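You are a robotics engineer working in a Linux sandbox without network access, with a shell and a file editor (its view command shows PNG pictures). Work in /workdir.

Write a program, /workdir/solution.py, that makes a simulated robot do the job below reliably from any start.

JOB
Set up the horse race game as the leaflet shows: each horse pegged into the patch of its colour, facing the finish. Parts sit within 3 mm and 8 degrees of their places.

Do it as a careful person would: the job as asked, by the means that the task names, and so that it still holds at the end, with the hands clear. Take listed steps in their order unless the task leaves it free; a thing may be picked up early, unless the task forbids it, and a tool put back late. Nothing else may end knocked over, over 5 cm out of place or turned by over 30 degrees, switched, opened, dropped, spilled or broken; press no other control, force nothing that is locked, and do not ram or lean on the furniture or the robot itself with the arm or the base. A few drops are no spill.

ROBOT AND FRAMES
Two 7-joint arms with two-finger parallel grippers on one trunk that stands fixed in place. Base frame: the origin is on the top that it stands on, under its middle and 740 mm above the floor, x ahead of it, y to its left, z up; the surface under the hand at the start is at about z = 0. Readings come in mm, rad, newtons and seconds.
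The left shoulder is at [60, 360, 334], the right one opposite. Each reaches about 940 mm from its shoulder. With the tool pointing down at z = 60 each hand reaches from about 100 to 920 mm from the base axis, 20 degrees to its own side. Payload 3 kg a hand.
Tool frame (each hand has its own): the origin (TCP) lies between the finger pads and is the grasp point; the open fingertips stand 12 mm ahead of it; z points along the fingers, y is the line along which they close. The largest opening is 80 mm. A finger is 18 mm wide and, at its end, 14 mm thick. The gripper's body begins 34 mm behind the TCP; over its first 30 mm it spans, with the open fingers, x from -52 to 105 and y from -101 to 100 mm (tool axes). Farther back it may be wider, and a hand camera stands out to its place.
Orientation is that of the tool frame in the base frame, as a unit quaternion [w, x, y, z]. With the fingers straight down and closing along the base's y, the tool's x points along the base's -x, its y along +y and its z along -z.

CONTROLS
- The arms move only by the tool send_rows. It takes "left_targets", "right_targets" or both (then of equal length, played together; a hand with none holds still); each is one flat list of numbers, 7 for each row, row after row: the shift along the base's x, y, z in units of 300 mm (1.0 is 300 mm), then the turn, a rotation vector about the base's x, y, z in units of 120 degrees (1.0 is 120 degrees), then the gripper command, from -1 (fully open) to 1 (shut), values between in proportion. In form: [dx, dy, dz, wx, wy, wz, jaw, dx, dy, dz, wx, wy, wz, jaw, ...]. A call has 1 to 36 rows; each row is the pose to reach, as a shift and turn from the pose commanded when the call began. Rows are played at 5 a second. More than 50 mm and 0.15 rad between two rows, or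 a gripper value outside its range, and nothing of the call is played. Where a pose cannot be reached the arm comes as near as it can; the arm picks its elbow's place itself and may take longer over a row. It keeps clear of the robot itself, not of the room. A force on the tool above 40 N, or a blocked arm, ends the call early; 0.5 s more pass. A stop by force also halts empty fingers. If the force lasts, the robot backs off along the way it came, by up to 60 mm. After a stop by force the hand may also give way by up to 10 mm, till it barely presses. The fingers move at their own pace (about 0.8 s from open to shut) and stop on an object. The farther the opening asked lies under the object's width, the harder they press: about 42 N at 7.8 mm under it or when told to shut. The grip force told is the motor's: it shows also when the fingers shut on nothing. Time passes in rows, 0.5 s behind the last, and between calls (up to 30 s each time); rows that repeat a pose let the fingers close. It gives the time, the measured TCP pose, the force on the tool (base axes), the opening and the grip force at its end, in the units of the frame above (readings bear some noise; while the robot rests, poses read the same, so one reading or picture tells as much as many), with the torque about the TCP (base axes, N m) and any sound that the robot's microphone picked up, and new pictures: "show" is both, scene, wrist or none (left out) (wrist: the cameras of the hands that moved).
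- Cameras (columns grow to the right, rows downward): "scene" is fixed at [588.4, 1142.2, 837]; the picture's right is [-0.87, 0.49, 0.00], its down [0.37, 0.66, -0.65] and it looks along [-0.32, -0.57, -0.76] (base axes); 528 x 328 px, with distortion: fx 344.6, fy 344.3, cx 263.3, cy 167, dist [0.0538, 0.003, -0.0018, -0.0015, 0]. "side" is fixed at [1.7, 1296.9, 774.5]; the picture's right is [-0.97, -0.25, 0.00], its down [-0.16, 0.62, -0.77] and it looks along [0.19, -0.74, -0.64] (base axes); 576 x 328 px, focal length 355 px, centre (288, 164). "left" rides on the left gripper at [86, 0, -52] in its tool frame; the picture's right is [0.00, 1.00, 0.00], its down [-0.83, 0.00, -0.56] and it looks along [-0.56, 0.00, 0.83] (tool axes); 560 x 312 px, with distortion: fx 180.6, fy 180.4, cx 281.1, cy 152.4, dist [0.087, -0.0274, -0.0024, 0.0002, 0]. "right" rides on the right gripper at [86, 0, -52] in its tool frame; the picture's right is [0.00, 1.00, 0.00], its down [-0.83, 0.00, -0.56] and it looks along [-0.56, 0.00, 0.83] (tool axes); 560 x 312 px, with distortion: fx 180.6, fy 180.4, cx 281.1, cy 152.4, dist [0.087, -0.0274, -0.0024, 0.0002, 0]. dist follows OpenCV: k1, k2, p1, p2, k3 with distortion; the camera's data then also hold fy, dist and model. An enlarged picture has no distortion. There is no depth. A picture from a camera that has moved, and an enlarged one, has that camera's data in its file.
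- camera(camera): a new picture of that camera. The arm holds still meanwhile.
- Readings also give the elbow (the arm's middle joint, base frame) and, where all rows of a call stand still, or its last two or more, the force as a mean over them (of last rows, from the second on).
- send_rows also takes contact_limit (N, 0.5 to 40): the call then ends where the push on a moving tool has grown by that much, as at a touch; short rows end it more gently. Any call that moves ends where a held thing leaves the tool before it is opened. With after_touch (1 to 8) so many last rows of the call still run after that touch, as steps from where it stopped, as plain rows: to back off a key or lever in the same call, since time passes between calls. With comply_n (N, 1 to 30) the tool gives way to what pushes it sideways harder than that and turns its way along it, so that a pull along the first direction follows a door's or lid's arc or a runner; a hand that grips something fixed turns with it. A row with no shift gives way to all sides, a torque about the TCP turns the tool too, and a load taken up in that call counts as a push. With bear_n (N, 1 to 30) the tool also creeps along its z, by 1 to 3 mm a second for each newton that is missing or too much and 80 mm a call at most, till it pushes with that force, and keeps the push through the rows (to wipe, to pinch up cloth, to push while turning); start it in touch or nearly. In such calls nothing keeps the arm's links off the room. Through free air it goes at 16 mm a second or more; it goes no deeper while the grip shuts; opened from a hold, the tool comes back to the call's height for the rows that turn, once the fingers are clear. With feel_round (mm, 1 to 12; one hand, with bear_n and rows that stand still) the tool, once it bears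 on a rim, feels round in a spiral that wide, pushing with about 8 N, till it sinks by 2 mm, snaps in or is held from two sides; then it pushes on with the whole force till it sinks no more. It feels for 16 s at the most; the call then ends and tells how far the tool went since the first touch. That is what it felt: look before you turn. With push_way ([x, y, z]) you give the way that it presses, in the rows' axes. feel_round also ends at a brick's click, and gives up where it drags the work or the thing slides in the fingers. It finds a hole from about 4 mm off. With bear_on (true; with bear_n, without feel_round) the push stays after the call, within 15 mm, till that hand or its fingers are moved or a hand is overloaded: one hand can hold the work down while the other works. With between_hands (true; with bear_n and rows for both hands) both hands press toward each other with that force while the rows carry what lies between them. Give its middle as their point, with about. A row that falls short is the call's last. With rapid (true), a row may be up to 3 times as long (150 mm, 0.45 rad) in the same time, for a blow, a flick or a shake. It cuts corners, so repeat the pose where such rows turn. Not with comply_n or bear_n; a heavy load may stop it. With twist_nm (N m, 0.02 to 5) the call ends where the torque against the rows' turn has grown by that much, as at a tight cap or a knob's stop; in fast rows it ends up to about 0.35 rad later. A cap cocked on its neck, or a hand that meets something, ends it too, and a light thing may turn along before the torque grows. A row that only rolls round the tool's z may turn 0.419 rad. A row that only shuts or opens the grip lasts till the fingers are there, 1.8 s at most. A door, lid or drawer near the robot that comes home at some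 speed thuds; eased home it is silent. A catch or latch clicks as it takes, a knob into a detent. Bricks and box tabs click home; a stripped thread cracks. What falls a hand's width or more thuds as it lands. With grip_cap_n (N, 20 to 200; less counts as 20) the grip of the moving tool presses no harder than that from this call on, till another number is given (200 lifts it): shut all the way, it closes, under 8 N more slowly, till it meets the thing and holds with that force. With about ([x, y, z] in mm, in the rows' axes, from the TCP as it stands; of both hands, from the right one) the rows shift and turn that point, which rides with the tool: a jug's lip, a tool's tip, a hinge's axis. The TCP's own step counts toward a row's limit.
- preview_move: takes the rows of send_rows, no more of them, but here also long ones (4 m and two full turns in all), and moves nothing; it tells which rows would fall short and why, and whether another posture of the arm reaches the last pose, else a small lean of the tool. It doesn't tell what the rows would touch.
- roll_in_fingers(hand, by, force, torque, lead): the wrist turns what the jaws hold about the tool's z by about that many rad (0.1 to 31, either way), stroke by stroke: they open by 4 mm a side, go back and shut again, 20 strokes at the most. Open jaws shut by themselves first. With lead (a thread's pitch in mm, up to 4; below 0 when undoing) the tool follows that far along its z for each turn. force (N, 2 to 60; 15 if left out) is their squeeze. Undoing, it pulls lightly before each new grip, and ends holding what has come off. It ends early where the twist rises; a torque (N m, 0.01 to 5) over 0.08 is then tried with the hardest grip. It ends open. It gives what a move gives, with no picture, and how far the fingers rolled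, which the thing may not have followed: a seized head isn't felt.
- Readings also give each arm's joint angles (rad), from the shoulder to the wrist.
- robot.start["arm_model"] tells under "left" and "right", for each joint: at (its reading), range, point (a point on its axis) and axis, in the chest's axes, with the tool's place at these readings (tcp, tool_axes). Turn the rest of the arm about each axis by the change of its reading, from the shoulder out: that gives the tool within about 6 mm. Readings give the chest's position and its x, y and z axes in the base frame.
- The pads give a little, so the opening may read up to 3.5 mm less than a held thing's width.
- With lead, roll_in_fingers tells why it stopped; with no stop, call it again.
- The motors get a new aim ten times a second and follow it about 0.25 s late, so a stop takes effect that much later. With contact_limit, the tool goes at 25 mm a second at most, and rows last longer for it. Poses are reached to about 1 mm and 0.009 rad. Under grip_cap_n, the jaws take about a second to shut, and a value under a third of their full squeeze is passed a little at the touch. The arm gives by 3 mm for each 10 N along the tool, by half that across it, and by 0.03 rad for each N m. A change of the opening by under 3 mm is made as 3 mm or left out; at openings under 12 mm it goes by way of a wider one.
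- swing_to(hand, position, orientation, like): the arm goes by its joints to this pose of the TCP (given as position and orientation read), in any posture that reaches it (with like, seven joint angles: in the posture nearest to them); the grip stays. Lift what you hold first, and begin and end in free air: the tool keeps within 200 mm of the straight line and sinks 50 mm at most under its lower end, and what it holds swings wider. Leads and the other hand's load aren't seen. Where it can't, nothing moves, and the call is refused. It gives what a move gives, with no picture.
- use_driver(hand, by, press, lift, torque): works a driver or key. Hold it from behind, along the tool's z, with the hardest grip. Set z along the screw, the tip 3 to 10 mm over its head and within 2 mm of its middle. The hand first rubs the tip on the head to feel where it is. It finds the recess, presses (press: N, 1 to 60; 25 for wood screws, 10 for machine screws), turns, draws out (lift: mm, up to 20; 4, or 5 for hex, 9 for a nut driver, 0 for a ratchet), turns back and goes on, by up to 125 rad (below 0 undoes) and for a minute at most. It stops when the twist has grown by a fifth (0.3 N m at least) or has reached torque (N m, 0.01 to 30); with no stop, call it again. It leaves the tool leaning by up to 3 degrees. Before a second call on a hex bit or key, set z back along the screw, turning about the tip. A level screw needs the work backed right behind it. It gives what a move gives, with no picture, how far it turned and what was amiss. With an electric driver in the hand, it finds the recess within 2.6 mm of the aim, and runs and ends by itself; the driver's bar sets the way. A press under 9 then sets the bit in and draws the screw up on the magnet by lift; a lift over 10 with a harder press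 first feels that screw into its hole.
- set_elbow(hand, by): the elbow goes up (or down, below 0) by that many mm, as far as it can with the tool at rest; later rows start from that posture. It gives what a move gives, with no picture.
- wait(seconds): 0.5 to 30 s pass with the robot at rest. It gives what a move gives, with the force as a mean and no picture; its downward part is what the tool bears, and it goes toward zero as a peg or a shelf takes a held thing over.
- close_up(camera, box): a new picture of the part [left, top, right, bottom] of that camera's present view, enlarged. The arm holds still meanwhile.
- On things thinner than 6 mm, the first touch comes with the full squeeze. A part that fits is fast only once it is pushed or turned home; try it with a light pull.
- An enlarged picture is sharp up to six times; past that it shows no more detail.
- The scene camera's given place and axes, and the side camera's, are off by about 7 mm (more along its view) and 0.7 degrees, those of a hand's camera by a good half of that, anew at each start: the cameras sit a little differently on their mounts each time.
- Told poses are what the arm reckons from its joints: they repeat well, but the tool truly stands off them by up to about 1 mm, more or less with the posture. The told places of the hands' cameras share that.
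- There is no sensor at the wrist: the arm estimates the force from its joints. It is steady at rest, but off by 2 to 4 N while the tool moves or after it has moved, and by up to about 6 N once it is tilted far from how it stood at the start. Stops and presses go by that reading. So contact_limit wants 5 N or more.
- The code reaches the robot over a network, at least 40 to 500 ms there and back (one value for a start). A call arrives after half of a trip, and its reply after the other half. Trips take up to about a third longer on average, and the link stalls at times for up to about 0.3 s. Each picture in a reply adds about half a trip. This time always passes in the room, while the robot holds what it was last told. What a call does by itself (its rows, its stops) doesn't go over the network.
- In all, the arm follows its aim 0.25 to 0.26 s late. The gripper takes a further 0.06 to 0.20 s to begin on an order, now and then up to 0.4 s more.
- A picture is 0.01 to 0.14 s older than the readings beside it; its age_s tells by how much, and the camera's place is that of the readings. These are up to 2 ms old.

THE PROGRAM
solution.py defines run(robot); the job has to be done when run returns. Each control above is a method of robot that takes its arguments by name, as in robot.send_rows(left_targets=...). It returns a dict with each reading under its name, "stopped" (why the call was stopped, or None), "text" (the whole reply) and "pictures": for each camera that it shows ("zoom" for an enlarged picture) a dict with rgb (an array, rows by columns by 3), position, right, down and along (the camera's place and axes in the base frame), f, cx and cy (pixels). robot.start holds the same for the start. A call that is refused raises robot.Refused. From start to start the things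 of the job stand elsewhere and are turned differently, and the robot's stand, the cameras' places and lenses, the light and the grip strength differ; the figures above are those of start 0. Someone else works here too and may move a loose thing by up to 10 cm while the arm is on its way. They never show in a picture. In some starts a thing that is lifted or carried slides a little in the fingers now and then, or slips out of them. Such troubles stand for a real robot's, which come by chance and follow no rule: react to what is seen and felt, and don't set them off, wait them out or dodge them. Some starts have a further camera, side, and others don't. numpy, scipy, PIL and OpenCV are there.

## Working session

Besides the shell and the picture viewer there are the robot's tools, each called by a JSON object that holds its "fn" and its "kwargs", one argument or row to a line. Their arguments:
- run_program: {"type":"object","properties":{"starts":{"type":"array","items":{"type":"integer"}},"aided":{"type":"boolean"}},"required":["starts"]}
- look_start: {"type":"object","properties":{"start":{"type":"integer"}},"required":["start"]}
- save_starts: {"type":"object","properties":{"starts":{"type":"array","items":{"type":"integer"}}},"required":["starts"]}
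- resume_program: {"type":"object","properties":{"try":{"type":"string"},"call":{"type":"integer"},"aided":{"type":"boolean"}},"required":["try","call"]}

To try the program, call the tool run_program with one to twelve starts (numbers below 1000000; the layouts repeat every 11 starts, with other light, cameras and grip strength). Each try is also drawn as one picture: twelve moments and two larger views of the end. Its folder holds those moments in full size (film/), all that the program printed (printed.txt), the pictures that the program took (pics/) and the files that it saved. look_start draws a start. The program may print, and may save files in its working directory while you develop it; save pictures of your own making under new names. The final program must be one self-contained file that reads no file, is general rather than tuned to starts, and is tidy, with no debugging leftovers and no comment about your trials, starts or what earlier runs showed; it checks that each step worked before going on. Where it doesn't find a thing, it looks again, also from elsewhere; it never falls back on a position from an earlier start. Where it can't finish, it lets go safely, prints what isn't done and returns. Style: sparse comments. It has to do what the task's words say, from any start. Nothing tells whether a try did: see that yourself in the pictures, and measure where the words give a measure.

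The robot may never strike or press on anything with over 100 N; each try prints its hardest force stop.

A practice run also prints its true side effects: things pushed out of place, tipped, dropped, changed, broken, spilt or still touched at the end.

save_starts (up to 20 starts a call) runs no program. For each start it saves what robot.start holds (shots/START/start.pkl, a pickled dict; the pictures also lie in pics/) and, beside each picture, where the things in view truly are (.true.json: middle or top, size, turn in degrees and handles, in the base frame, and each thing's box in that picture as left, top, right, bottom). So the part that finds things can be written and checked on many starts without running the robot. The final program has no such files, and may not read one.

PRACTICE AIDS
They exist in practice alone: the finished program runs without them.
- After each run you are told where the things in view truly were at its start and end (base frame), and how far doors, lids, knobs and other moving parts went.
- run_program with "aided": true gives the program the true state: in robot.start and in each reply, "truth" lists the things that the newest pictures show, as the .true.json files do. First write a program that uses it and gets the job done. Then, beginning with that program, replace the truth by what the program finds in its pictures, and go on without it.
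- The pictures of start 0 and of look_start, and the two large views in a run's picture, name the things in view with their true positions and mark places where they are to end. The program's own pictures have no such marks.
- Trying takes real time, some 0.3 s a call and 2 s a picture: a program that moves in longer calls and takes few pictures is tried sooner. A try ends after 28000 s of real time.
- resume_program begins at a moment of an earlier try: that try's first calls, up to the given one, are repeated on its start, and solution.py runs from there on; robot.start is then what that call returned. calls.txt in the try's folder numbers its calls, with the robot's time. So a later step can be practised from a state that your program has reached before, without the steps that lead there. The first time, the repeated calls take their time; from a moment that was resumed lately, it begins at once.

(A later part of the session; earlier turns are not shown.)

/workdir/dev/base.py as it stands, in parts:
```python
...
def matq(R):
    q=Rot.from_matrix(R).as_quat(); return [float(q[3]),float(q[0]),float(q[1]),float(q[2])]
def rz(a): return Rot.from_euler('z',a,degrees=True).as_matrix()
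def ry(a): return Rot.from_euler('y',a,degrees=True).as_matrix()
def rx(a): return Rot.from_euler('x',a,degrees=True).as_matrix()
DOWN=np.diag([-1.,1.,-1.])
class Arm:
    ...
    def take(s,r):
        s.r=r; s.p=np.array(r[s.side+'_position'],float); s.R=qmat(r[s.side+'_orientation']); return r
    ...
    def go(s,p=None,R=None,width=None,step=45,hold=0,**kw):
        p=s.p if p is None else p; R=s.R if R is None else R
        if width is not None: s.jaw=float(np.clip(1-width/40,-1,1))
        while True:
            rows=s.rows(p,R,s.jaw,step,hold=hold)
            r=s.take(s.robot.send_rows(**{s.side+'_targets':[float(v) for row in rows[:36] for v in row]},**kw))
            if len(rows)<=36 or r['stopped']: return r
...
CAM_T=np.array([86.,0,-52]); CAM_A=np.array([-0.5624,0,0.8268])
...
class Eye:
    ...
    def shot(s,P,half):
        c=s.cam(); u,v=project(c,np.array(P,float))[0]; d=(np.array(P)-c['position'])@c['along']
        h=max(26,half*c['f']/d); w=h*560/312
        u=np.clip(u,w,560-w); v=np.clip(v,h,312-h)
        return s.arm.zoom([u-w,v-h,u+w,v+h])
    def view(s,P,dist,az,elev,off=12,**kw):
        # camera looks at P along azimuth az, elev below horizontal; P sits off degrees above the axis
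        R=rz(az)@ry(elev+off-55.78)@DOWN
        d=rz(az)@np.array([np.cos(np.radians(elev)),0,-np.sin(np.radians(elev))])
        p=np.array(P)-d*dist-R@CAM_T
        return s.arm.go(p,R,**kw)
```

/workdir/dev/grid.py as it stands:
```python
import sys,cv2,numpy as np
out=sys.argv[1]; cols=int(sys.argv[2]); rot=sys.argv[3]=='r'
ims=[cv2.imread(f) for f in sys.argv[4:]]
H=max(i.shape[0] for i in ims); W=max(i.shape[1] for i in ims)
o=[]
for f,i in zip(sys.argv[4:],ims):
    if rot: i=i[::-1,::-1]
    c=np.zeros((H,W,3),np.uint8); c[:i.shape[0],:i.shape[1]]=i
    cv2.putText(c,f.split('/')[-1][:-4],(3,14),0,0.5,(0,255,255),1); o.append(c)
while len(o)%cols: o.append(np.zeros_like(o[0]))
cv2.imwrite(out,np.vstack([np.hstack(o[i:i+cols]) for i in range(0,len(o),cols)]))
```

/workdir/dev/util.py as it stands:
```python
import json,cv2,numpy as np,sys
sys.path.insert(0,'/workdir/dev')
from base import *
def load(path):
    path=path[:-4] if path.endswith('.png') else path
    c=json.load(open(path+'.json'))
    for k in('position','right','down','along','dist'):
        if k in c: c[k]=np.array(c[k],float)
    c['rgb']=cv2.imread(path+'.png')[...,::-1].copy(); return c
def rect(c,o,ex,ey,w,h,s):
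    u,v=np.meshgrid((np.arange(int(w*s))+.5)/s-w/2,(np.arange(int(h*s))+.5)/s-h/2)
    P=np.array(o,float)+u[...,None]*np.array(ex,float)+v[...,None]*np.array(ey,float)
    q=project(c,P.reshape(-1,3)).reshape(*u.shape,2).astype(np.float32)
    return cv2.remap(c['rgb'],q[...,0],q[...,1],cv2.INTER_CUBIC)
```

View /workdir/dev/g.png

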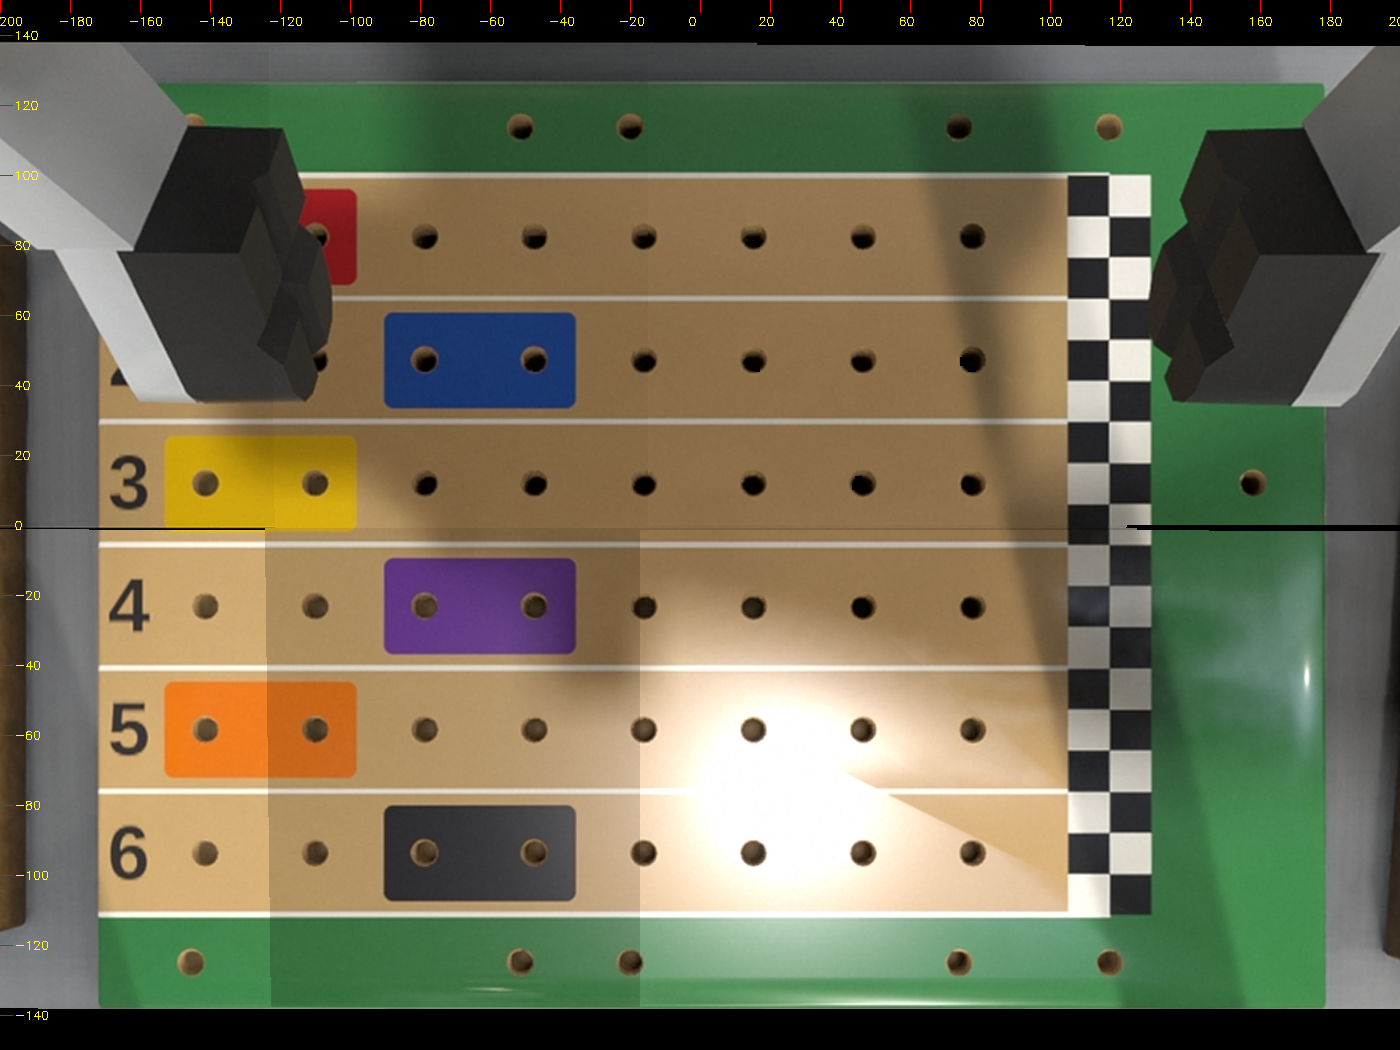

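{"fn": "run_program", "kwargs": {
  "starts": [2],
  "aided": true
}}

```text
start 2: the program ran to its end; ended at 53 s after 30 calls; force stops 1, the hardest at 40 N; side effects: none; picture: runs/006_start2/film.png
truly, at the start (base frame, mm): race track board middle [335.0, 180.0, 11.0], turned -90.0 degrees; red horse middle [531.0, 466.0, 25.0], turned -77.0 degrees; blue horse middle [476.0, 602.0, 25.0], turned -172.0 degrees; yellow horse middle [100.0, 173.0, 25.0], turned -136.0 degrees; purple horse middle [111.0, 570.0, 25.0], turned 3.0 degrees; orange horse middle [469.0, 404.0, 25.0], turned -43.0 degrees; black horse middle [378.0, 653.0, 25.0], turned -178.0 degrees; white fence middle [217.0, -130.0, 30.0], turned -54.0 degrees; white fence middle [129.0, -130.0, 20.0], turned -99.0 degrees; white fence middle [316.0, -101.0, 30.0], turned -94.0 degrees; white fence middle [361.0, -104.0, 30.0], turned -94.0 degrees; striped post middle [419.0, -60.0, 58.0], turned -94.0 degrees; striped post middle [416.0, -108.0, 58.0], turned -94.0 degrees; little gold cup middle [501.0, -107.0, 12.0], turned 93.0 degrees; finish beam middle [332.0, -210.0, 13.0], turned -92.0 degrees; race game leaflet middle [608.0, 142.0, 133.0], turned -88.0 degrees
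truly, at the end (base frame, mm): race track board middle [335.0, 180.0, 11.0], turned -90.0 degrees; red horse middle [531.0, 466.0, 25.0], turned -77.0 degrees; blue horse middle [476.0, 602.0, 25.0], turned -172.0 degrees; yellow horse middle [100.0, 173.0, 25.0], turned -136.0 degrees; purple horse middle [111.0, 570.0, 25.0], turned 3.0 degrees; orange horse middle [469.0, 404.0, 25.0], turned -43.0 degrees; black horse middle [378.0, 653.0, 25.0], turned -178.0 degrees; white fence middle [217.0, -130.0, 30.0], turned -54.0 degrees; white fence middle [129.0, -130.0, 20.0], turned -99.0 degrees; white fence middle [316.0, -101.0, 30.0], turned -94.0 degrees; white fence middle [361.0, -104.0, 30.0], turned -94.0 degrees; striped post middle [287.0, 162.0, 30.0], turned -49.0 degrees; striped post middle [416.0, -108.0, 58.0], turned -94.0 degrees; little gold cup middle [501.0, -107.0, 12.0], turned 93.0 degrees; finish beam middle [328.0, 61.0, 35.0], turned -92.0 degrees; fence block middle [326.0, -102.0, 10.0], turned -94.0 degrees
15]
right_grip_width: 0.0
right_finger_force: 30.8
right_joint angles: [0.117, -1.487, 1.424, 2.859, 1.398, 1.545, 2.061]
right_elbow: [-261.2, -315.1, 373.1]
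right hand out of reach, approached as far as the arm can: row 1 (row 1: the arm would meet the robot's body; short by 39.0 mm and 0.0 rad)
right joints allow a turn about the tool's z of: [0.0, -6.283]
chest position: [-0.1, 0.1, 334.0]
chest axes: [[1.0, 0.0, 0.0], [0.0, 1.0, 0.0], [0.0, 0.0, 1.0]]
grip 14.0 40.0 [1.1, 1.5, -2.0]
[1.2, 1.5, -2.6]
t: 30.2
left_position: [395.7, 544.8, 311.6]
left_orientation: [0.001, -0.001, 1.0, 0.0]
left_force: [-1.5, -1.4, -0.3]
left_ft_torque: [0.26, -0.13, 0.1]
left_grip_width: 80.1
left_finger_force: 0.0
left_joint angles: [-0.531, -0.485, 0.024, 2.615, 0.014, 1.012, -0.513]
left_elbow: [-3.1, 320.9, 652.0]
right_position: [330.6, 199.9, 85.1]
right_orientation: [0.002, 0.007, 1.0, -0.003]
right_force: [1.2, 0.5, -0.4]
right_ft_torque: [-0.07, -0.03, 0.13]
right_grip_width: 14.0
right_finger_force: 39.6
right_joint angles: [-1.141, -0.923, 2.169, 1.866, 0.969, 0.922, 0.564]
right_elbow: [5.0, -76.9, 486.9]
right joints allow a turn about the tool's z of: [0.0, -4.538]
chest position: [-0.1, 0.1, 334.0]
chest axes: [[1.0, 0.0, 0.0], [0.0, 1.0, 0.0], [0.0, 0.0, 1.0]]
stops so far: 1, the hardest at 40 N
stopped in row 1 (right hand): the force on the tool changed by as much as was asked; the commanded pose now lies on the row's line, as far along as the tool got
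grip 16.1 39.8 [0.1, -0.1, -1.3]
[1.5, 1.0, -2.0]
t: 50.2
left_position: [395.7, 544.9, 311.6]
left_orientation: [0.001, -0.001, 1.0, 0.0]
left_force: [-1.3, -1.4, -1.0]
left_ft_torque: [0.3, -0.13, 0.0]
left_grip_width: 80.1
left_finger_force: 0.0
left_joint angles: [-0.529, -0.485, 0.024, 2.615, 0.014, 1.012, -0.513]
left_elbow: [-3.1, 320.9, 652.0]
right_position: [329.3, 60.3, 38.5]
right_orientation: [0.0, 0.019, 1.0, -0.002]
right_force: [-0.5, 0.4, 1.5]
right_ft_torque: [0.01, -0.19, 0.12]
right_grip_width: 16.1
right_finger_force: 39.2
right_joint angles: [-1.127, -0.763, 2.234, 2.276, 1.098, 0.656, 0.307]
right_elbow: [9.1, -101.9, 526.8]
right joints allow a turn about the tool's z of: [1.396, -4.363]
chest position: [-0.1, 0.1, 334.0]
chest axes: [[1.0, 0.0, 0.0], [0.0, 1.0, 0.0], [0.0, 0.0, 1.0]]
stops so far: 1, the hardest at 40 N
stopped in row 1 (right hand): the force on the tool changed by as much as was asked; the commanded pose now lies on the row's line, as far along as the tool got
```

View /workdir/runs/006_start2/film.png

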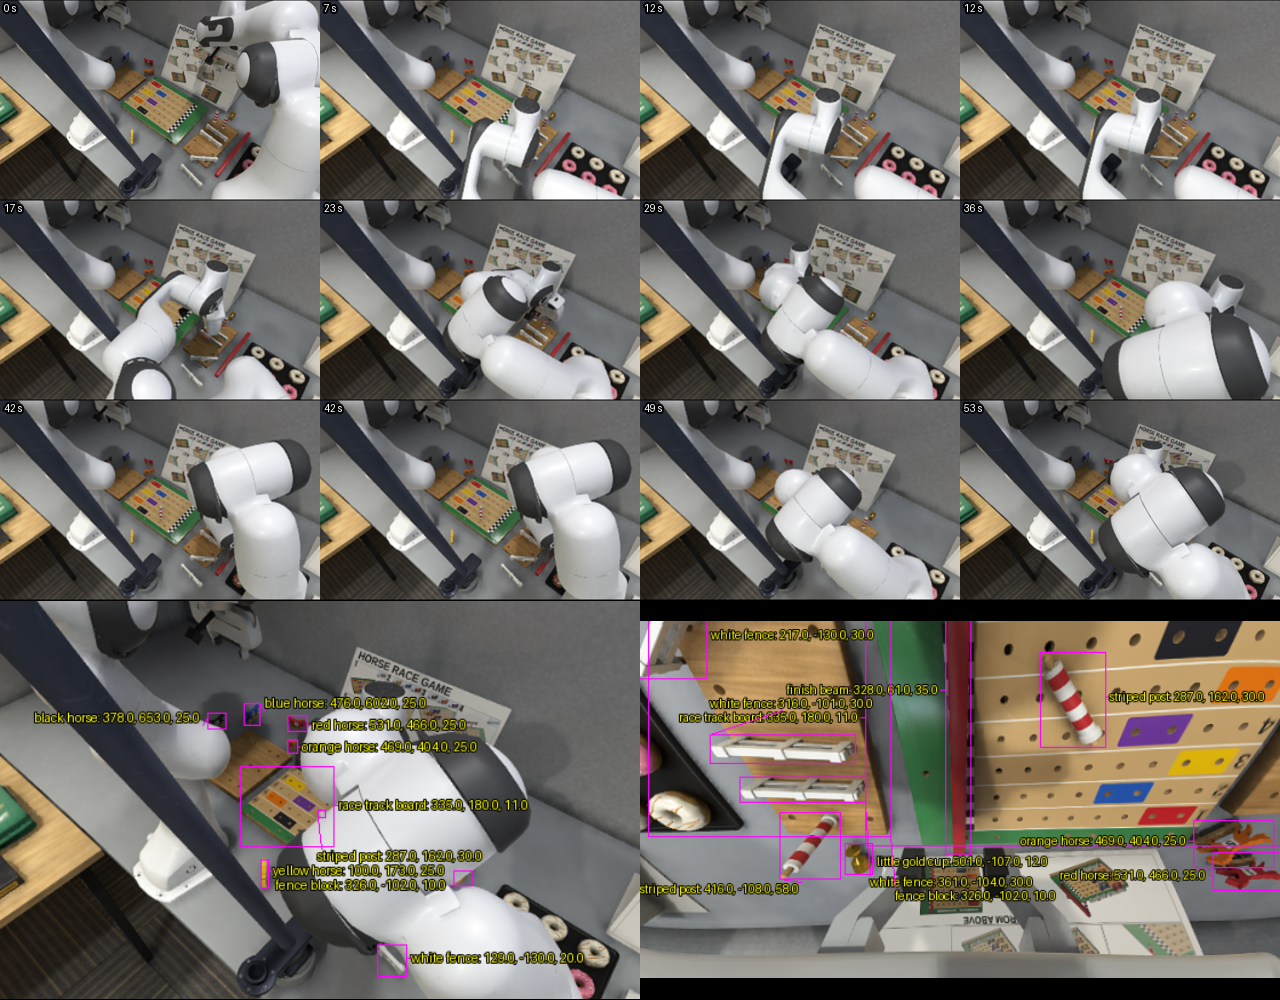

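```bash
cd /workdir; cat runs/006_start2/calls.txt; head -30 runs/006_start2/printed.txt; ls runs/006_start2/pics/*.png; python3 dev/grid.py dev/g.png 2 r $(ls runs/006_start2/pics/*.png | tail -n +5)
```

```text
1 3.9 s send_rows
2 4.8 s send_rows
3 6.8 s send_rows
4 8.0 s send_rows
5 9.1 s send_rows
6 10.3 s send_rows
7 11.2 s send_rows
8 12.0 s send_rows
9 14.0 s send_rows
10 14.9 s send_rows
11 17.0 s send_rows
12 19.8 s send_rows
13 21.9 s send_rows
14 23.1 s send_rows
15 24.7 s send_rows
16 27.4 s send_rows
17 28.9 s send_rows
18 30.2 s send_rows
19 32.0 s send_rows
20 33.1 s send_rows
21 35.9 s send_rows
22 38.5 s send_rows
23 40.3 s send_rows
24 41.8 s send_rows
25 44.0 s send_rows
26 46.8 s send_rows
27 48.8 s send_rows
28 50.2 s send_rows
29 51.9 s send_rows
30 53.1 s send_rows
grip 0.0 31.0 [1.3, 0.8, -1.3]
[1.1, 0.8, 0.1]
t: 12.0
left_position: [395.7, 544.8, 311.6]
left_orientation: [0.001, -0.001, 1.0, 0.0]
left_force: [-0.7, -1.0, -0.4]
left_ft_torque: [0.22, -0.18, 0.0]
left_grip_width: 80.1
left_finger_force: 0.1
left_joint angles: [-0.531, -0.485, 0.026, 2.615, 0.014, 1.012, -0.513]
left_elbow: [-3.1, 320.9, 652.0]
right_position: [141.1, -61.2, 162.2]
right_orientation: [0.002, 0.74, 0.673, -0.008]
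right_force: [2.8, 0.9, -0.6]
right_ft_torque: [-0.09, -0.02, 0.15]
right_grip_width: 0.0
right_finger_force: 30.8
right_joint angles: [0.117, -1.487, 1.424, 2.859, 1.398, 1.545, 2.061]
right_elbow: [-261.2, -315.1, 373.1]
right hand out of reach, approached as far as the arm can: row 1 (row 1: the arm would meet the robot's body; short by 39.0 mm and 0.0 rad)
right joints allow a turn about the tool's z of: [0.0, -6.283]
chest position: [-0.1, 0.1, 334.0]
chest axes: [[1.0, 0.0, 0.0], [0.0, 1.0, 0.0], [0.0, 0.0, 1.0]]
grip 14.0 40.0 [1.1, 1.5, -2.0]
[1.2, 1.5, -2.6]
t: 30.2
left_position: [395.7, 544.8, 311.6]
left_orientation: [0.001, -0.001, 1.0, 0.0]
left_force: [-1.5, -1.4, -0.3]
left_ft_torque: [0.26, -0.13, 0.1]
runs/006_start2/pics/000_left.png
runs/006_start2/pics/000_right.png
runs/006_start2/pics/000_scene.png
runs/006_start2/pics/000_side.png
runs/006_start2/pics/006_right.png
runs/006_start2/pics/012_right.png
runs/006_start2/pics/019_right.png
runs/006_start2/pics/025_right.png
runs/006_start2/pics/032_right.png
runs/006_start2/pics/038_right.png
```

View /workdir/dev/g.png

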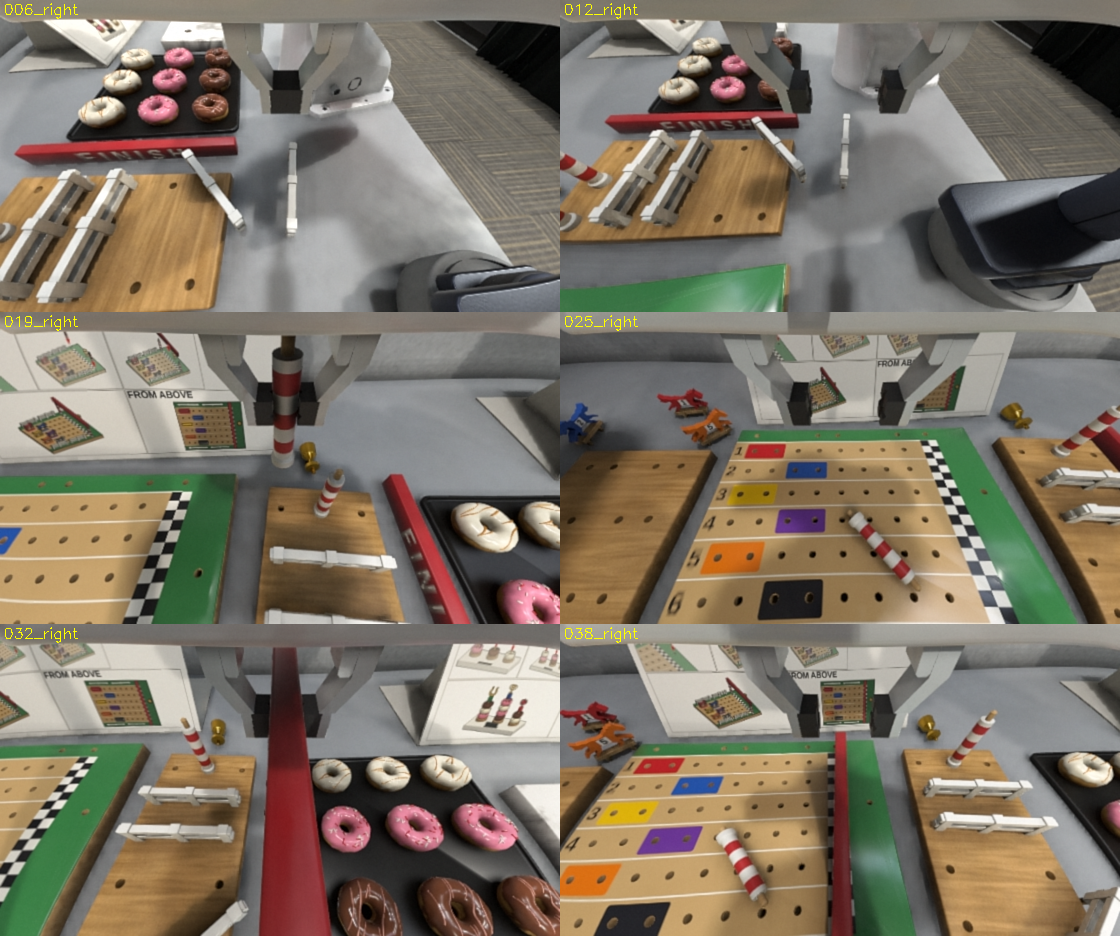

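```bash
cd /workdir; cat > dev/e4.py <<'E'
def run(robot):
    a=Arm(robot,'right'); l=Arm(robot,'left'); ea=Eye(a)
    P=np.array([400,330,330.])
    a.go([450,-250,400])
    l.go(P,DOWN)
    ea.view(P+[0,0,20],620,90,0,off=15,show='wrist'); print(a.r['text'])
    log={}
    def shots(tag,big=True):
        if big: log[tag+'_b']=(ea.shot(l.p+l.R@[0,0,-130],190),l.p.copy(),l.R.copy())
        log[tag]=(ea.shot(l.p+l.R@[0,0,-35],70),l.p.copy(),l.R.copy())
    shots('xz')
    l.go(P,rz(-90)@DOWN); shots('yz_cam')
    l.go(width=0,hold=4); shots('yz_cam_closed',False)
    l.go(P,rz(90)@DOWN); shots('yz_back_closed',False)
    l.go(width=80,hold=4); shots('yz_back',False)
    l.go(P,DOWN); l.go(P+[0,0,0],rx(-90)@DOWN); print(l.r['text'])
    log['xy']=(ea.shot(l.p,130),l.p.copy(),l.R.copy())
    ea.view(P,250,90,0,off=15,show='wrist')
    log['xy_near']=(ea.shot(l.p,110),l.p.copy(),l.R.copy())
    l.go(P,DOWN); 
    log['xz_near']=(ea.shot(l.p+[0,0,15],40),l.p.copy(),l.R.copy())
    l.go(P,rz(90)@DOWN);
    log['yz_near']=(ea.shot(l.p+[0,0,15],40),l.p.copy(),l.R.copy())
    l.go(width=10,hold=4)
    log['yz_near10']=(ea.shot(l.p+[0,0,15],40),l.p.copy(),l.R.copy())
    pickle.dump(log,open('grip.pkl','wb'))
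E
cat dev/base.py dev/e4.py > solution.py
```

```text
(no output)
```

{"fn": "run_program", "kwargs": {
  "starts": [10],
  "aided": true
}}

```text
start 10: the program ran to its end; ended at 48 s after 25 calls; force stops 0; side effects: none; picture: runs/007_start10/film.png
truly, at the start (base frame, mm): race track board middle [318.0, -27.0, 11.0], turned -90.0 degrees; red horse middle [83.0, 177.0, 25.0], turned 109.0 degrees; blue horse middle [475.0, 347.0, 25.0], turned -62.0 degrees; yellow horse middle [135.0, 166.0, 25.0], turned 102.0 degrees; purple horse middle [299.0, 317.0, 35.0], turned -90.0 degrees; orange horse middle [374.0, 231.0, 35.0], turned -90.0 degrees; black horse middle [302.0, 410.0, 25.0], turned 33.0 degrees; white fence middle [225.0, -298.0, 30.0], turned -90.0 degrees; white fence middle [80.0, -191.0, 20.0], turned 100.0 degrees; white fence middle [315.0, -298.0, 30.0], turned -90.0 degrees; white fence middle [577.0, -256.0, 20.0], turned -125.0 degrees; striped post middle [415.0, -250.0, 58.0], turned -90.0 degrees; striped post middle [415.0, -298.0, 58.0], turned -90.0 degrees; little gold cup middle [492.0, -331.0, 11.0], turned 77.0 degrees; finish beam middle [273.0, -408.0, 13.0], turned -94.0 degrees; race game leaflet middle [605.0, 28.0, 133.0], turned -92.0 degrees
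truly, at the end (base frame, mm): race track board middle [318.0, -27.0, 11.0], turned -90.0 degrees; red horse middle [83.0, 177.0, 25.0], turned 109.0 degrees; blue horse middle [475.0, 347.0, 25.0], turned -62.0 degrees; yellow horse middle [135.0, 166.0, 25.0], turned 102.0 degrees; purple horse middle [299.0, 317.0, 35.0], turned -90.0 degrees; orange horse middle [374.0, 231.0, 35.0], turned -90.0 degrees; black horse middle [302.0, 410.0, 25.0], turned 33.0 degrees; white fence middle [225.0, -298.0, 30.0], turned -90.0 degrees; white fence middle [80.0, -191.0, 20.0], turned 100.0 degrees; white fence middle [315.0, -298.0, 30.0], turned -90.0 degrees; white fence middle [577.0, -256.0, 20.0], turned -125.0 degrees; striped post middle [415.0, -250.0, 58.0], turned -90.0 degrees; striped post middle [415.0, -298.0, 58.0], turned -90.0 degrees; little gold cup middle [492.0, -331.0, 11.0], turned 77.0 degrees; finish beam middle [273.0, -408.0, 13.0], turned -94.0 degrees; horse block middle [299.0, 274.0, 10.0], turned -90.0 degrees
t: 7.2
left_position: [400.0, 329.9, 329.5]
left_orientation: [0.001, 0.0, 1.0, 0.0]
left_force: [0.2, -0.5, -1.3]
left_ft_torque: [0.29, -0.17, -0.01]
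left_grip_width: 80.2
left_finger_force: 0.0
left_joint angles: [-0.084, -0.665, 0.161, 2.69, 0.11, 1.11, -0.007]
left_elbow: [-68.9, 335.9, 633.0]
right_position: [400.1, -190.0, 366.7]
right_orientation: [-0.245, 0.665, -0.661, -0.245]
right_force: [0.4, 1.5, -0.6]
right_ft_torque: [0.06, -0.21, 0.03]
right_grip_width: 80.2
right_finger_force: 0.1
right_joint angles: [0.77, -0.744, -0.517, 2.721, 0.419, 0.89, -1.48]
right_elbow: [-27.1, -500.9, 615.1]
right joints allow a turn about the tool's z of: [3.84, -3.142]
chest position: [0.1, -0.1, 334.0]
chest axes: [[1.0, 0.0, 0.0], [0.0, 1.0, 0.0], [0.0, 0.0, 1.0]]
t: 32.4
left_position: [401.2, 329.8, 330.5]
left_orientation: [-0.001, -0.004, 0.708, -0.706]
left_force: [-0.5, 2.9, -4.0]
left_ft_torque: [-0.59, -0.08, -0.1]
left_grip_width: 80.2
left_finger_force: 0.0
left_joint angles: [0.197, -0.178, -0.73, 2.623, 1.08, 1.791, -0.937]
left_elbow: [75.1, 413.0, 656.1]
right_position: [400.3, -190.0, 366.8]
right_orientation: [-0.244, 0.664, -0.663, -0.244]
right_force: [1.0, 1.4, -0.6]
right_ft_torque: [0.07, -0.16, 0.08]
right_grip_width: 80.2
right_finger_force: 0.1
right_joint angles: [0.768, -0.744, -0.515, 2.721, 0.419, 0.89, -1.475]
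right_elbow: [-28.0, -501.1, 614.9]
left joints allow a turn about the tool's z of: [3.665, -2.967]
chest position: [0.1, -0.1, 334.0]
chest axes: [[1.0, 0.0, 0.0], [0.0, 1.0, 0.0], [0.0, 0.0, 1.0]]
```

```bash
cd /workdir; cat >> dev/util.py <<'E'
def gridimg(im,w,h,s,o=(0,0),step=20,label=''):
    im=np.ascontiguousarray(im); ov=im.copy()
    for x in range(int(np.ceil((o[0]-w/2)/step))*step,int(o[0]+w/2)+1,step):
        u=int((x-o[0]+w/2)*s); cv2.line(ov,(u,0),(u,im.shape[0]),(0,255,255),1)
    for y in range(int(np.ceil((o[1]-h/2)/step))*step,int(o[1]+h/2)+1,step):
        v=int((y-o[1]+h/2)*s); cv2.line(ov,(0,v),(im.shape[1],v),(0,255,255),1)
    im=cv2.addWeighted(im,.75,ov,.25,0)
    for x in range(int(np.ceil((o[0]-w/2)/step))*step,int(o[0]+w/2)+1,step):
        cv2.putText(im,str(x),(int((x-o[0]+w/2)*s)-10,10),0,.33,(255,255,0))
    for y in range(int(np.ceil((o[1]-h/2)/step))*step,int(o[1]+h/2)+1,step):
        cv2.putText(im,str(y),(0,int((y-o[1]+h/2)*s)+3),0,.33,(255,255,0))
    cv2.putText(im,label,(40,30),0,.6,(255,0,0),2)
    return im
def gam(im,g=0.65): return (255*(im/255.)**g).astype(np.uint8)
E
python3 - <<'E'
import sys; sys.path.insert(0,'/workdir/dev')
from util import *
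log=pickle.load(open('/workdir/runs/007_start10/grip.pkl','rb'))
def mk(tag,ax,ay,o,w,h,s,step=20):
    c,p,R=log[tag]; ex=R[:,ax]; ey=R[:,ay]
    return gridimg(gam(rect(c,p+ex*o[0]+ey*o[1],ex,ey,w,h,s)),w,h,s,o,step,tag)
a=np.hstack([mk('xz_b',0,2,(0,-130),380,340,2),mk('yz_cam_b',1,2,(0,-130),380,340,2)])
b=np.hstack([mk('xz',0,2,(20,-40),253.4,140,3),mk('yz_cam',1,2,(0,-40),253.4,140,3)])
cv2.imwrite('/workdir/dev/g1.png',np.vstack([a,b])[...,::-1])
a=np.hstack([mk('yz_back',1,2,(0,-40),253.4,140,3),mk('yz_back_closed',1,2,(0,-40),253.4,140,3)])
b=np.hstack([mk('xy',1,0,(0,20),253.4,200,3),mk('xy_near',1,0,(0,20),253.4,200,3)])
c=np.hstack([mk('xz_near',0,2,(0,-15),95,70,8,10),mk('yz_near10',1,2,(0,-15),95,70,8,10)])
cv2.imwrite('/workdir/dev/g2.png',np.vstack([a,b,c])[...,::-1])
E
```

```text
(no output)
```

View /workdir/dev/g1.png

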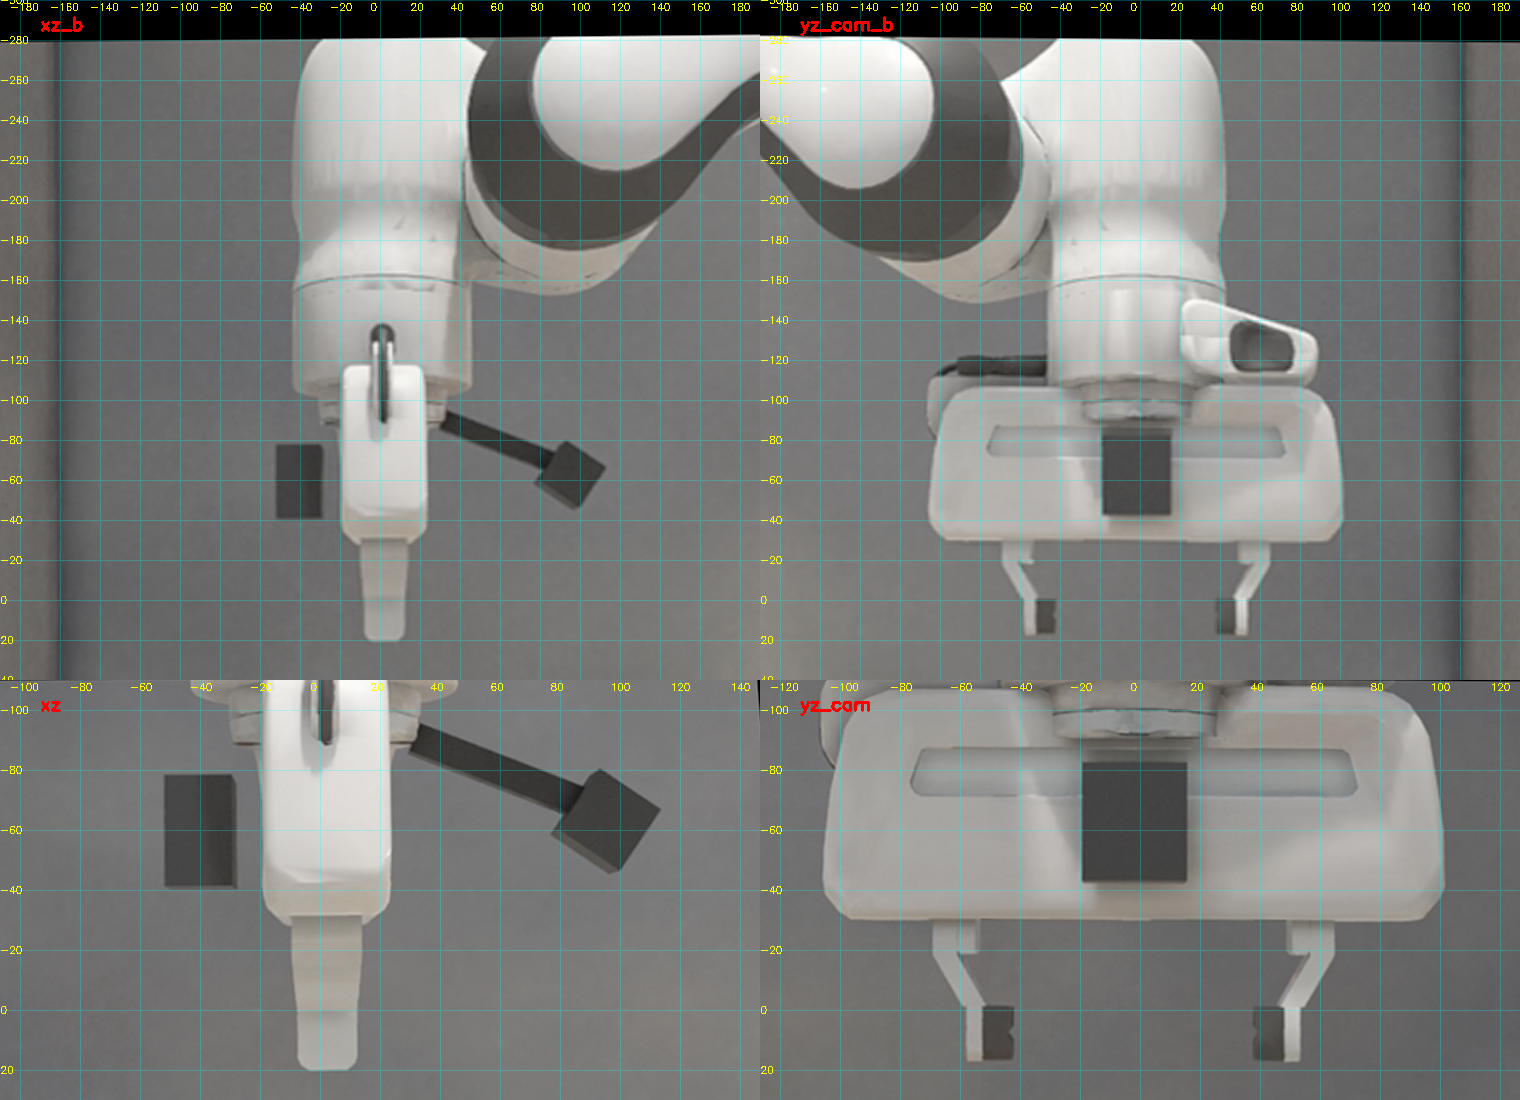

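View /workdir/dev/g2.png

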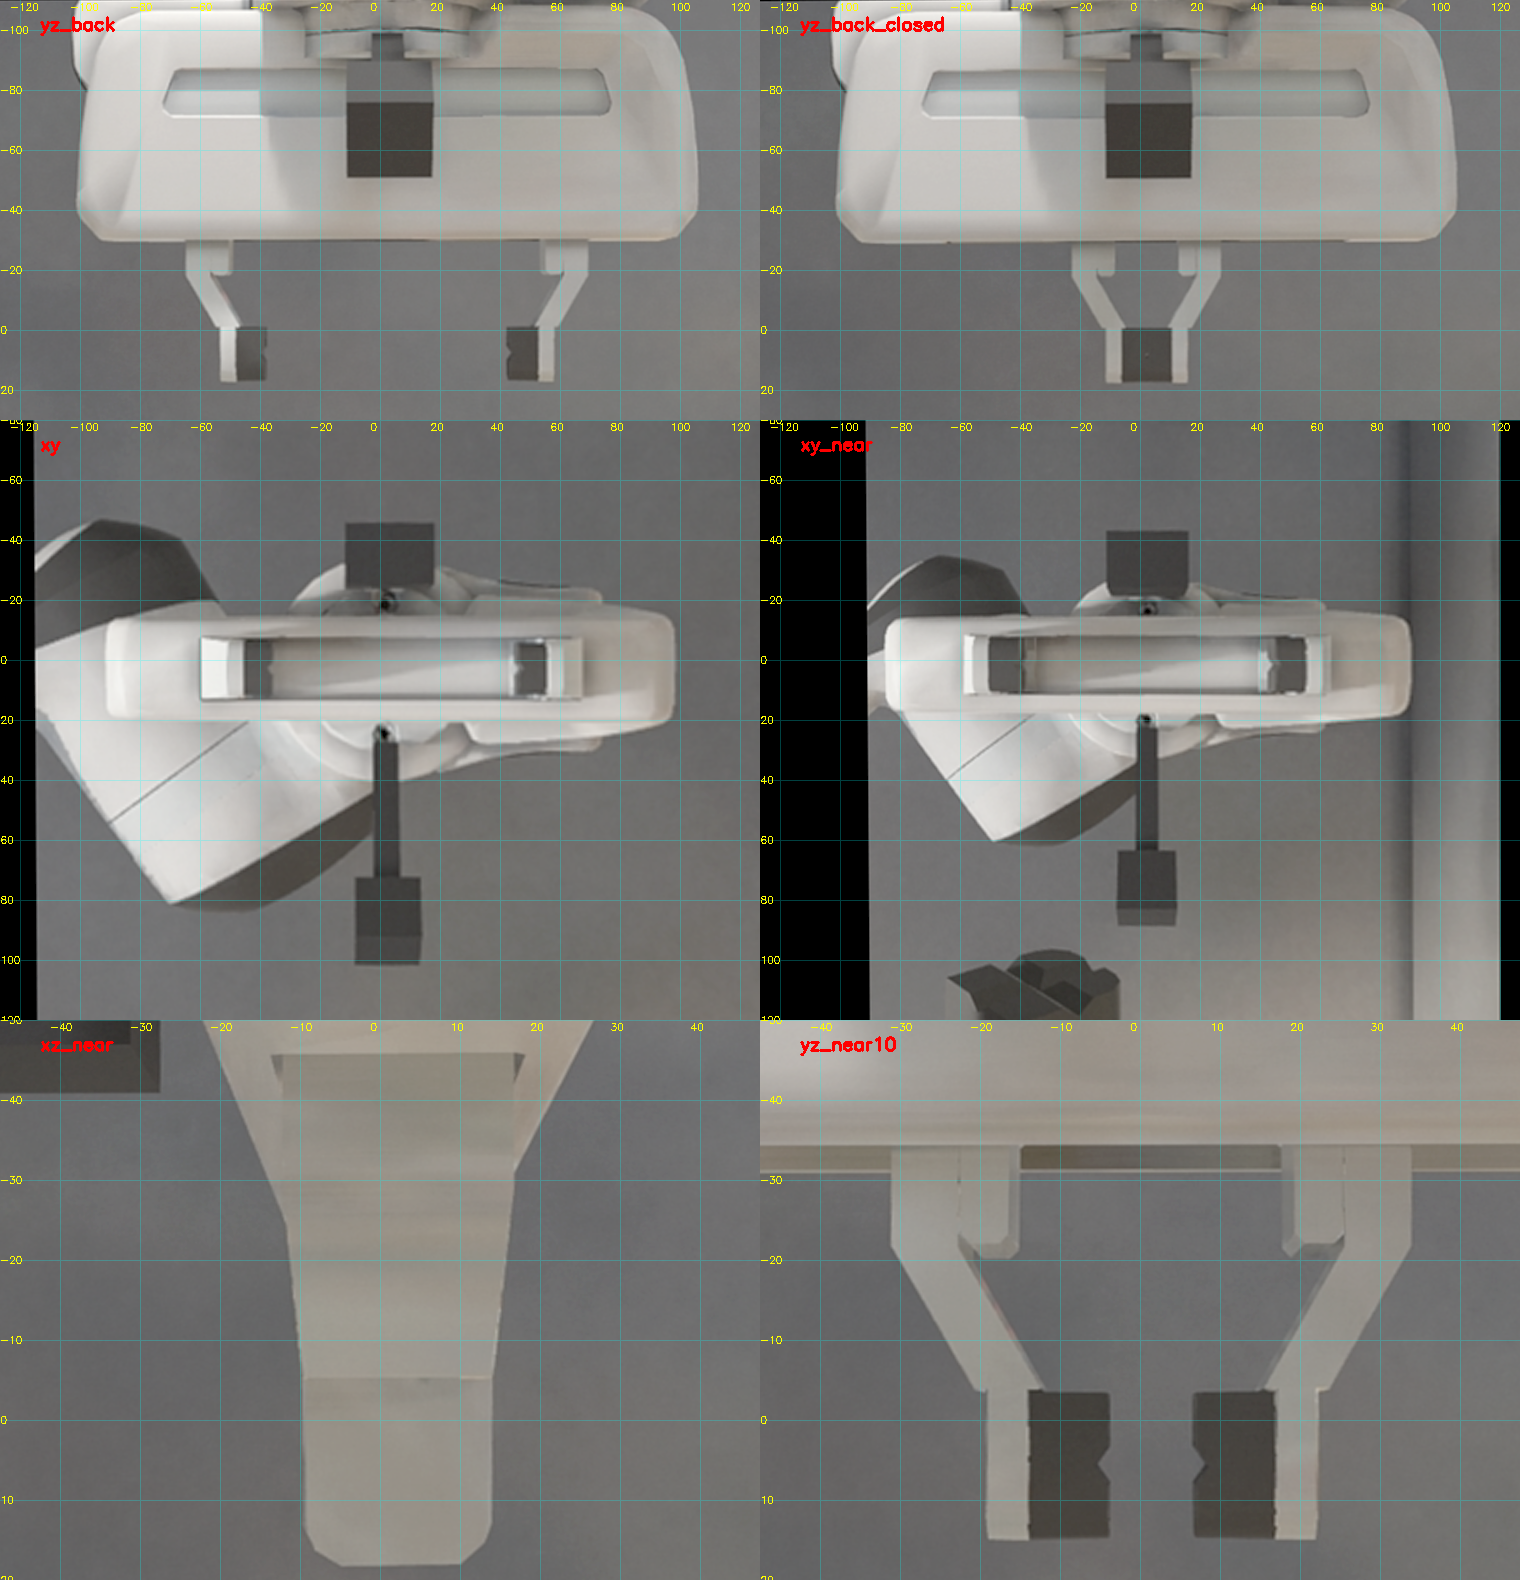

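```bash
cd /workdir; cat > dev/kin.py <<'E'
def rodrigues(axis,ang):
    K=np.array([[0,-axis[2],axis[1]],[axis[2],0,-axis[0]],[-axis[1],axis[0],0]])
    return np.eye(3)+np.sin(ang)[:,None,None]*K+(1-np.cos(ang))[:,None,None]*(K@K)
class Kin:
    def __init__(s,start,side):
        m=start['arm_model'][side]; C=np.array(start['chest axes']).T; c=np.array(start['chest position'])
        s.q0=np.array(m['at']); s.lo,s.hi=np.array(m['range']).T
        s.pt=np.array(m['point'])@C.T+c; s.ax=np.array(m['axis'])@C.T; s.ax/=np.linalg.norm(s.ax,axis=1)[:,None]
        s.p0=C@m['tcp']+c; s.R0=Rot.from_matrix(C@np.array(m['tool_axes']).T).as_matrix()
    def fk(s,q):
        q=np.atleast_2d(q); n=len(q); R=np.tile(np.eye(3),(n,1,1)); t=np.zeros((n,3)); pts=[]; axs=[]
        for j in range(7):
            o=R@s.pt[j]+t; pts.append(o); axs.append(R@s.ax[j])
            R=R@rodrigues(s.ax[j],q[:,j]-s.q0[j]); t=o-R@s.pt[j]
        return R@s.p0+t,R@s.R0,np.stack(pts,1),np.stack(axs,1)
    def ik(s,p,R,q,iters=40):
        q=np.array(np.atleast_2d(q),float)
        for _ in range(iters):
            tp,tR,pts,axs=s.fk(q)
            e=np.hstack([(p-tp)/300,Rot.from_matrix(R@tR.transpose(0,2,1)).as_rotvec()])
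            J=np.concatenate([np.cross(axs,tp[:,None]-pts)/300,axs],2).transpose(0,2,1)
            dq=(J.transpose(0,2,1)@np.linalg.solve(J@J.transpose(0,2,1)+2e-3*np.eye(6),e[...,None]))[...,0]
            dq*=np.minimum(1,0.4/np.maximum(np.abs(dq).max(1),1e-9))[:,None]
            q=np.clip(q+dq,s.lo+.03,s.hi-.03)
        return q,np.linalg.norm(e,axis=1)
E
cat > dev/e5.py <<'E'
import time
def run(robot):
    np.set_printoptions(precision=3,suppress=True,linewidth=200)
    a=Arm(robot,'right'); l=Arm(robot,'left'); ea=Eye(a); el=Eye(l)
    ka=Kin(robot.start,'right'); kl=Kin(robot.start,'left')
    def swing(arm,k,p,R,seed=None):
        q0=np.array(arm.r[arm.side+'_joint angles'])
        q,e=k.ik(np.array(p,float),R,q0 if seed is None else seed); t0=arm.r['t']; w=time.time()
        try: r=arm.take(robot.swing_to(hand=arm.side,position=[float(v) for v in p],orientation=matq(R),like=[float(v) for v in q[0]]))
        except robot.Refused as x: print('REFUSED',p,q,e,x); return
        q1=np.array(r[arm.side+'_joint angles']); tp,tR,_,_=k.fk(q1)
        print('swing',arm.side,p,'e',e,'dq',q[0]-q0,'\n  off like',q1-q[0],'dt',round(r['t']-t0,2),'wall',round(time.time()-w,2),'perr',arm.p-p,'fkerr',tp[0]-arm.p,Rot.from_matrix(tR[0]@arm.R.T).as_rotvec(),r['stopped'])
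        print('  ',[x for x in r['text'].split('\n') if not x.startswith(('left_','right_','chest','t:'))])
    def pic(arm):
        w=time.time(); robot.camera(camera=arm.side); print('pic wall',time.time()-w)
    def view(P,dist,az,elev,off=0):
        R=rz(az)@ry(elev+off-55.78)@DOWN
        d=rz(az)@np.array([np.cos(np.radians(elev)),0,-np.sin(np.radians(elev))])
        return np.array(P)-d*dist-R@CAM_T,R
    swing(l,kl,[350,600,300],DOWN); pic(l)
    swing(a,ka,[400,-500,300],DOWN); pic(a)
    swing(l,kl,*view([0,0,200],600,-130,20,10)); pic(l)
    swing(a,ka,*view([0,0,200],600,130,20,10)); pic(a)
    swing(a,ka,[400,-500,300],rz(90)@DOWN); pic(a)
    swing(l,kl,[350,250,200],rz(-90)@DOWN); pic(l)
    swing(l,kl,[200,120,200],rz(-130)@DOWN); pic(l)
    swing(l,kl,[350,500,200],rz(-40)@DOWN); pic(l)
    swing(l,kl,[450,500,130],rz(-90)@DOWN); pic(l)
    swing(l,kl,[350,20,130],rz(0)@DOWN); pic(l)
    for p,R in [([63,496,150],rz(53)@DOWN),([63,496,40],rz(53)@DOWN),([72,72,40],DOWN),([700,0,100],DOWN),([200,-300,100],DOWN)]:
        d=np.array(p)-l.p; w=Rot.from_matrix(R@l.R.T).as_rotvec(); w0=time.time()
        r=robot.preview_move(left_targets=[float(v) for v in list(d/300)+list(w/np.radians(120))+[-1]])
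        print(p,r,time.time()-w0)
E
cat dev/base.py dev/kin.py dev/e5.py > solution.py
```

```text
(no output)
```

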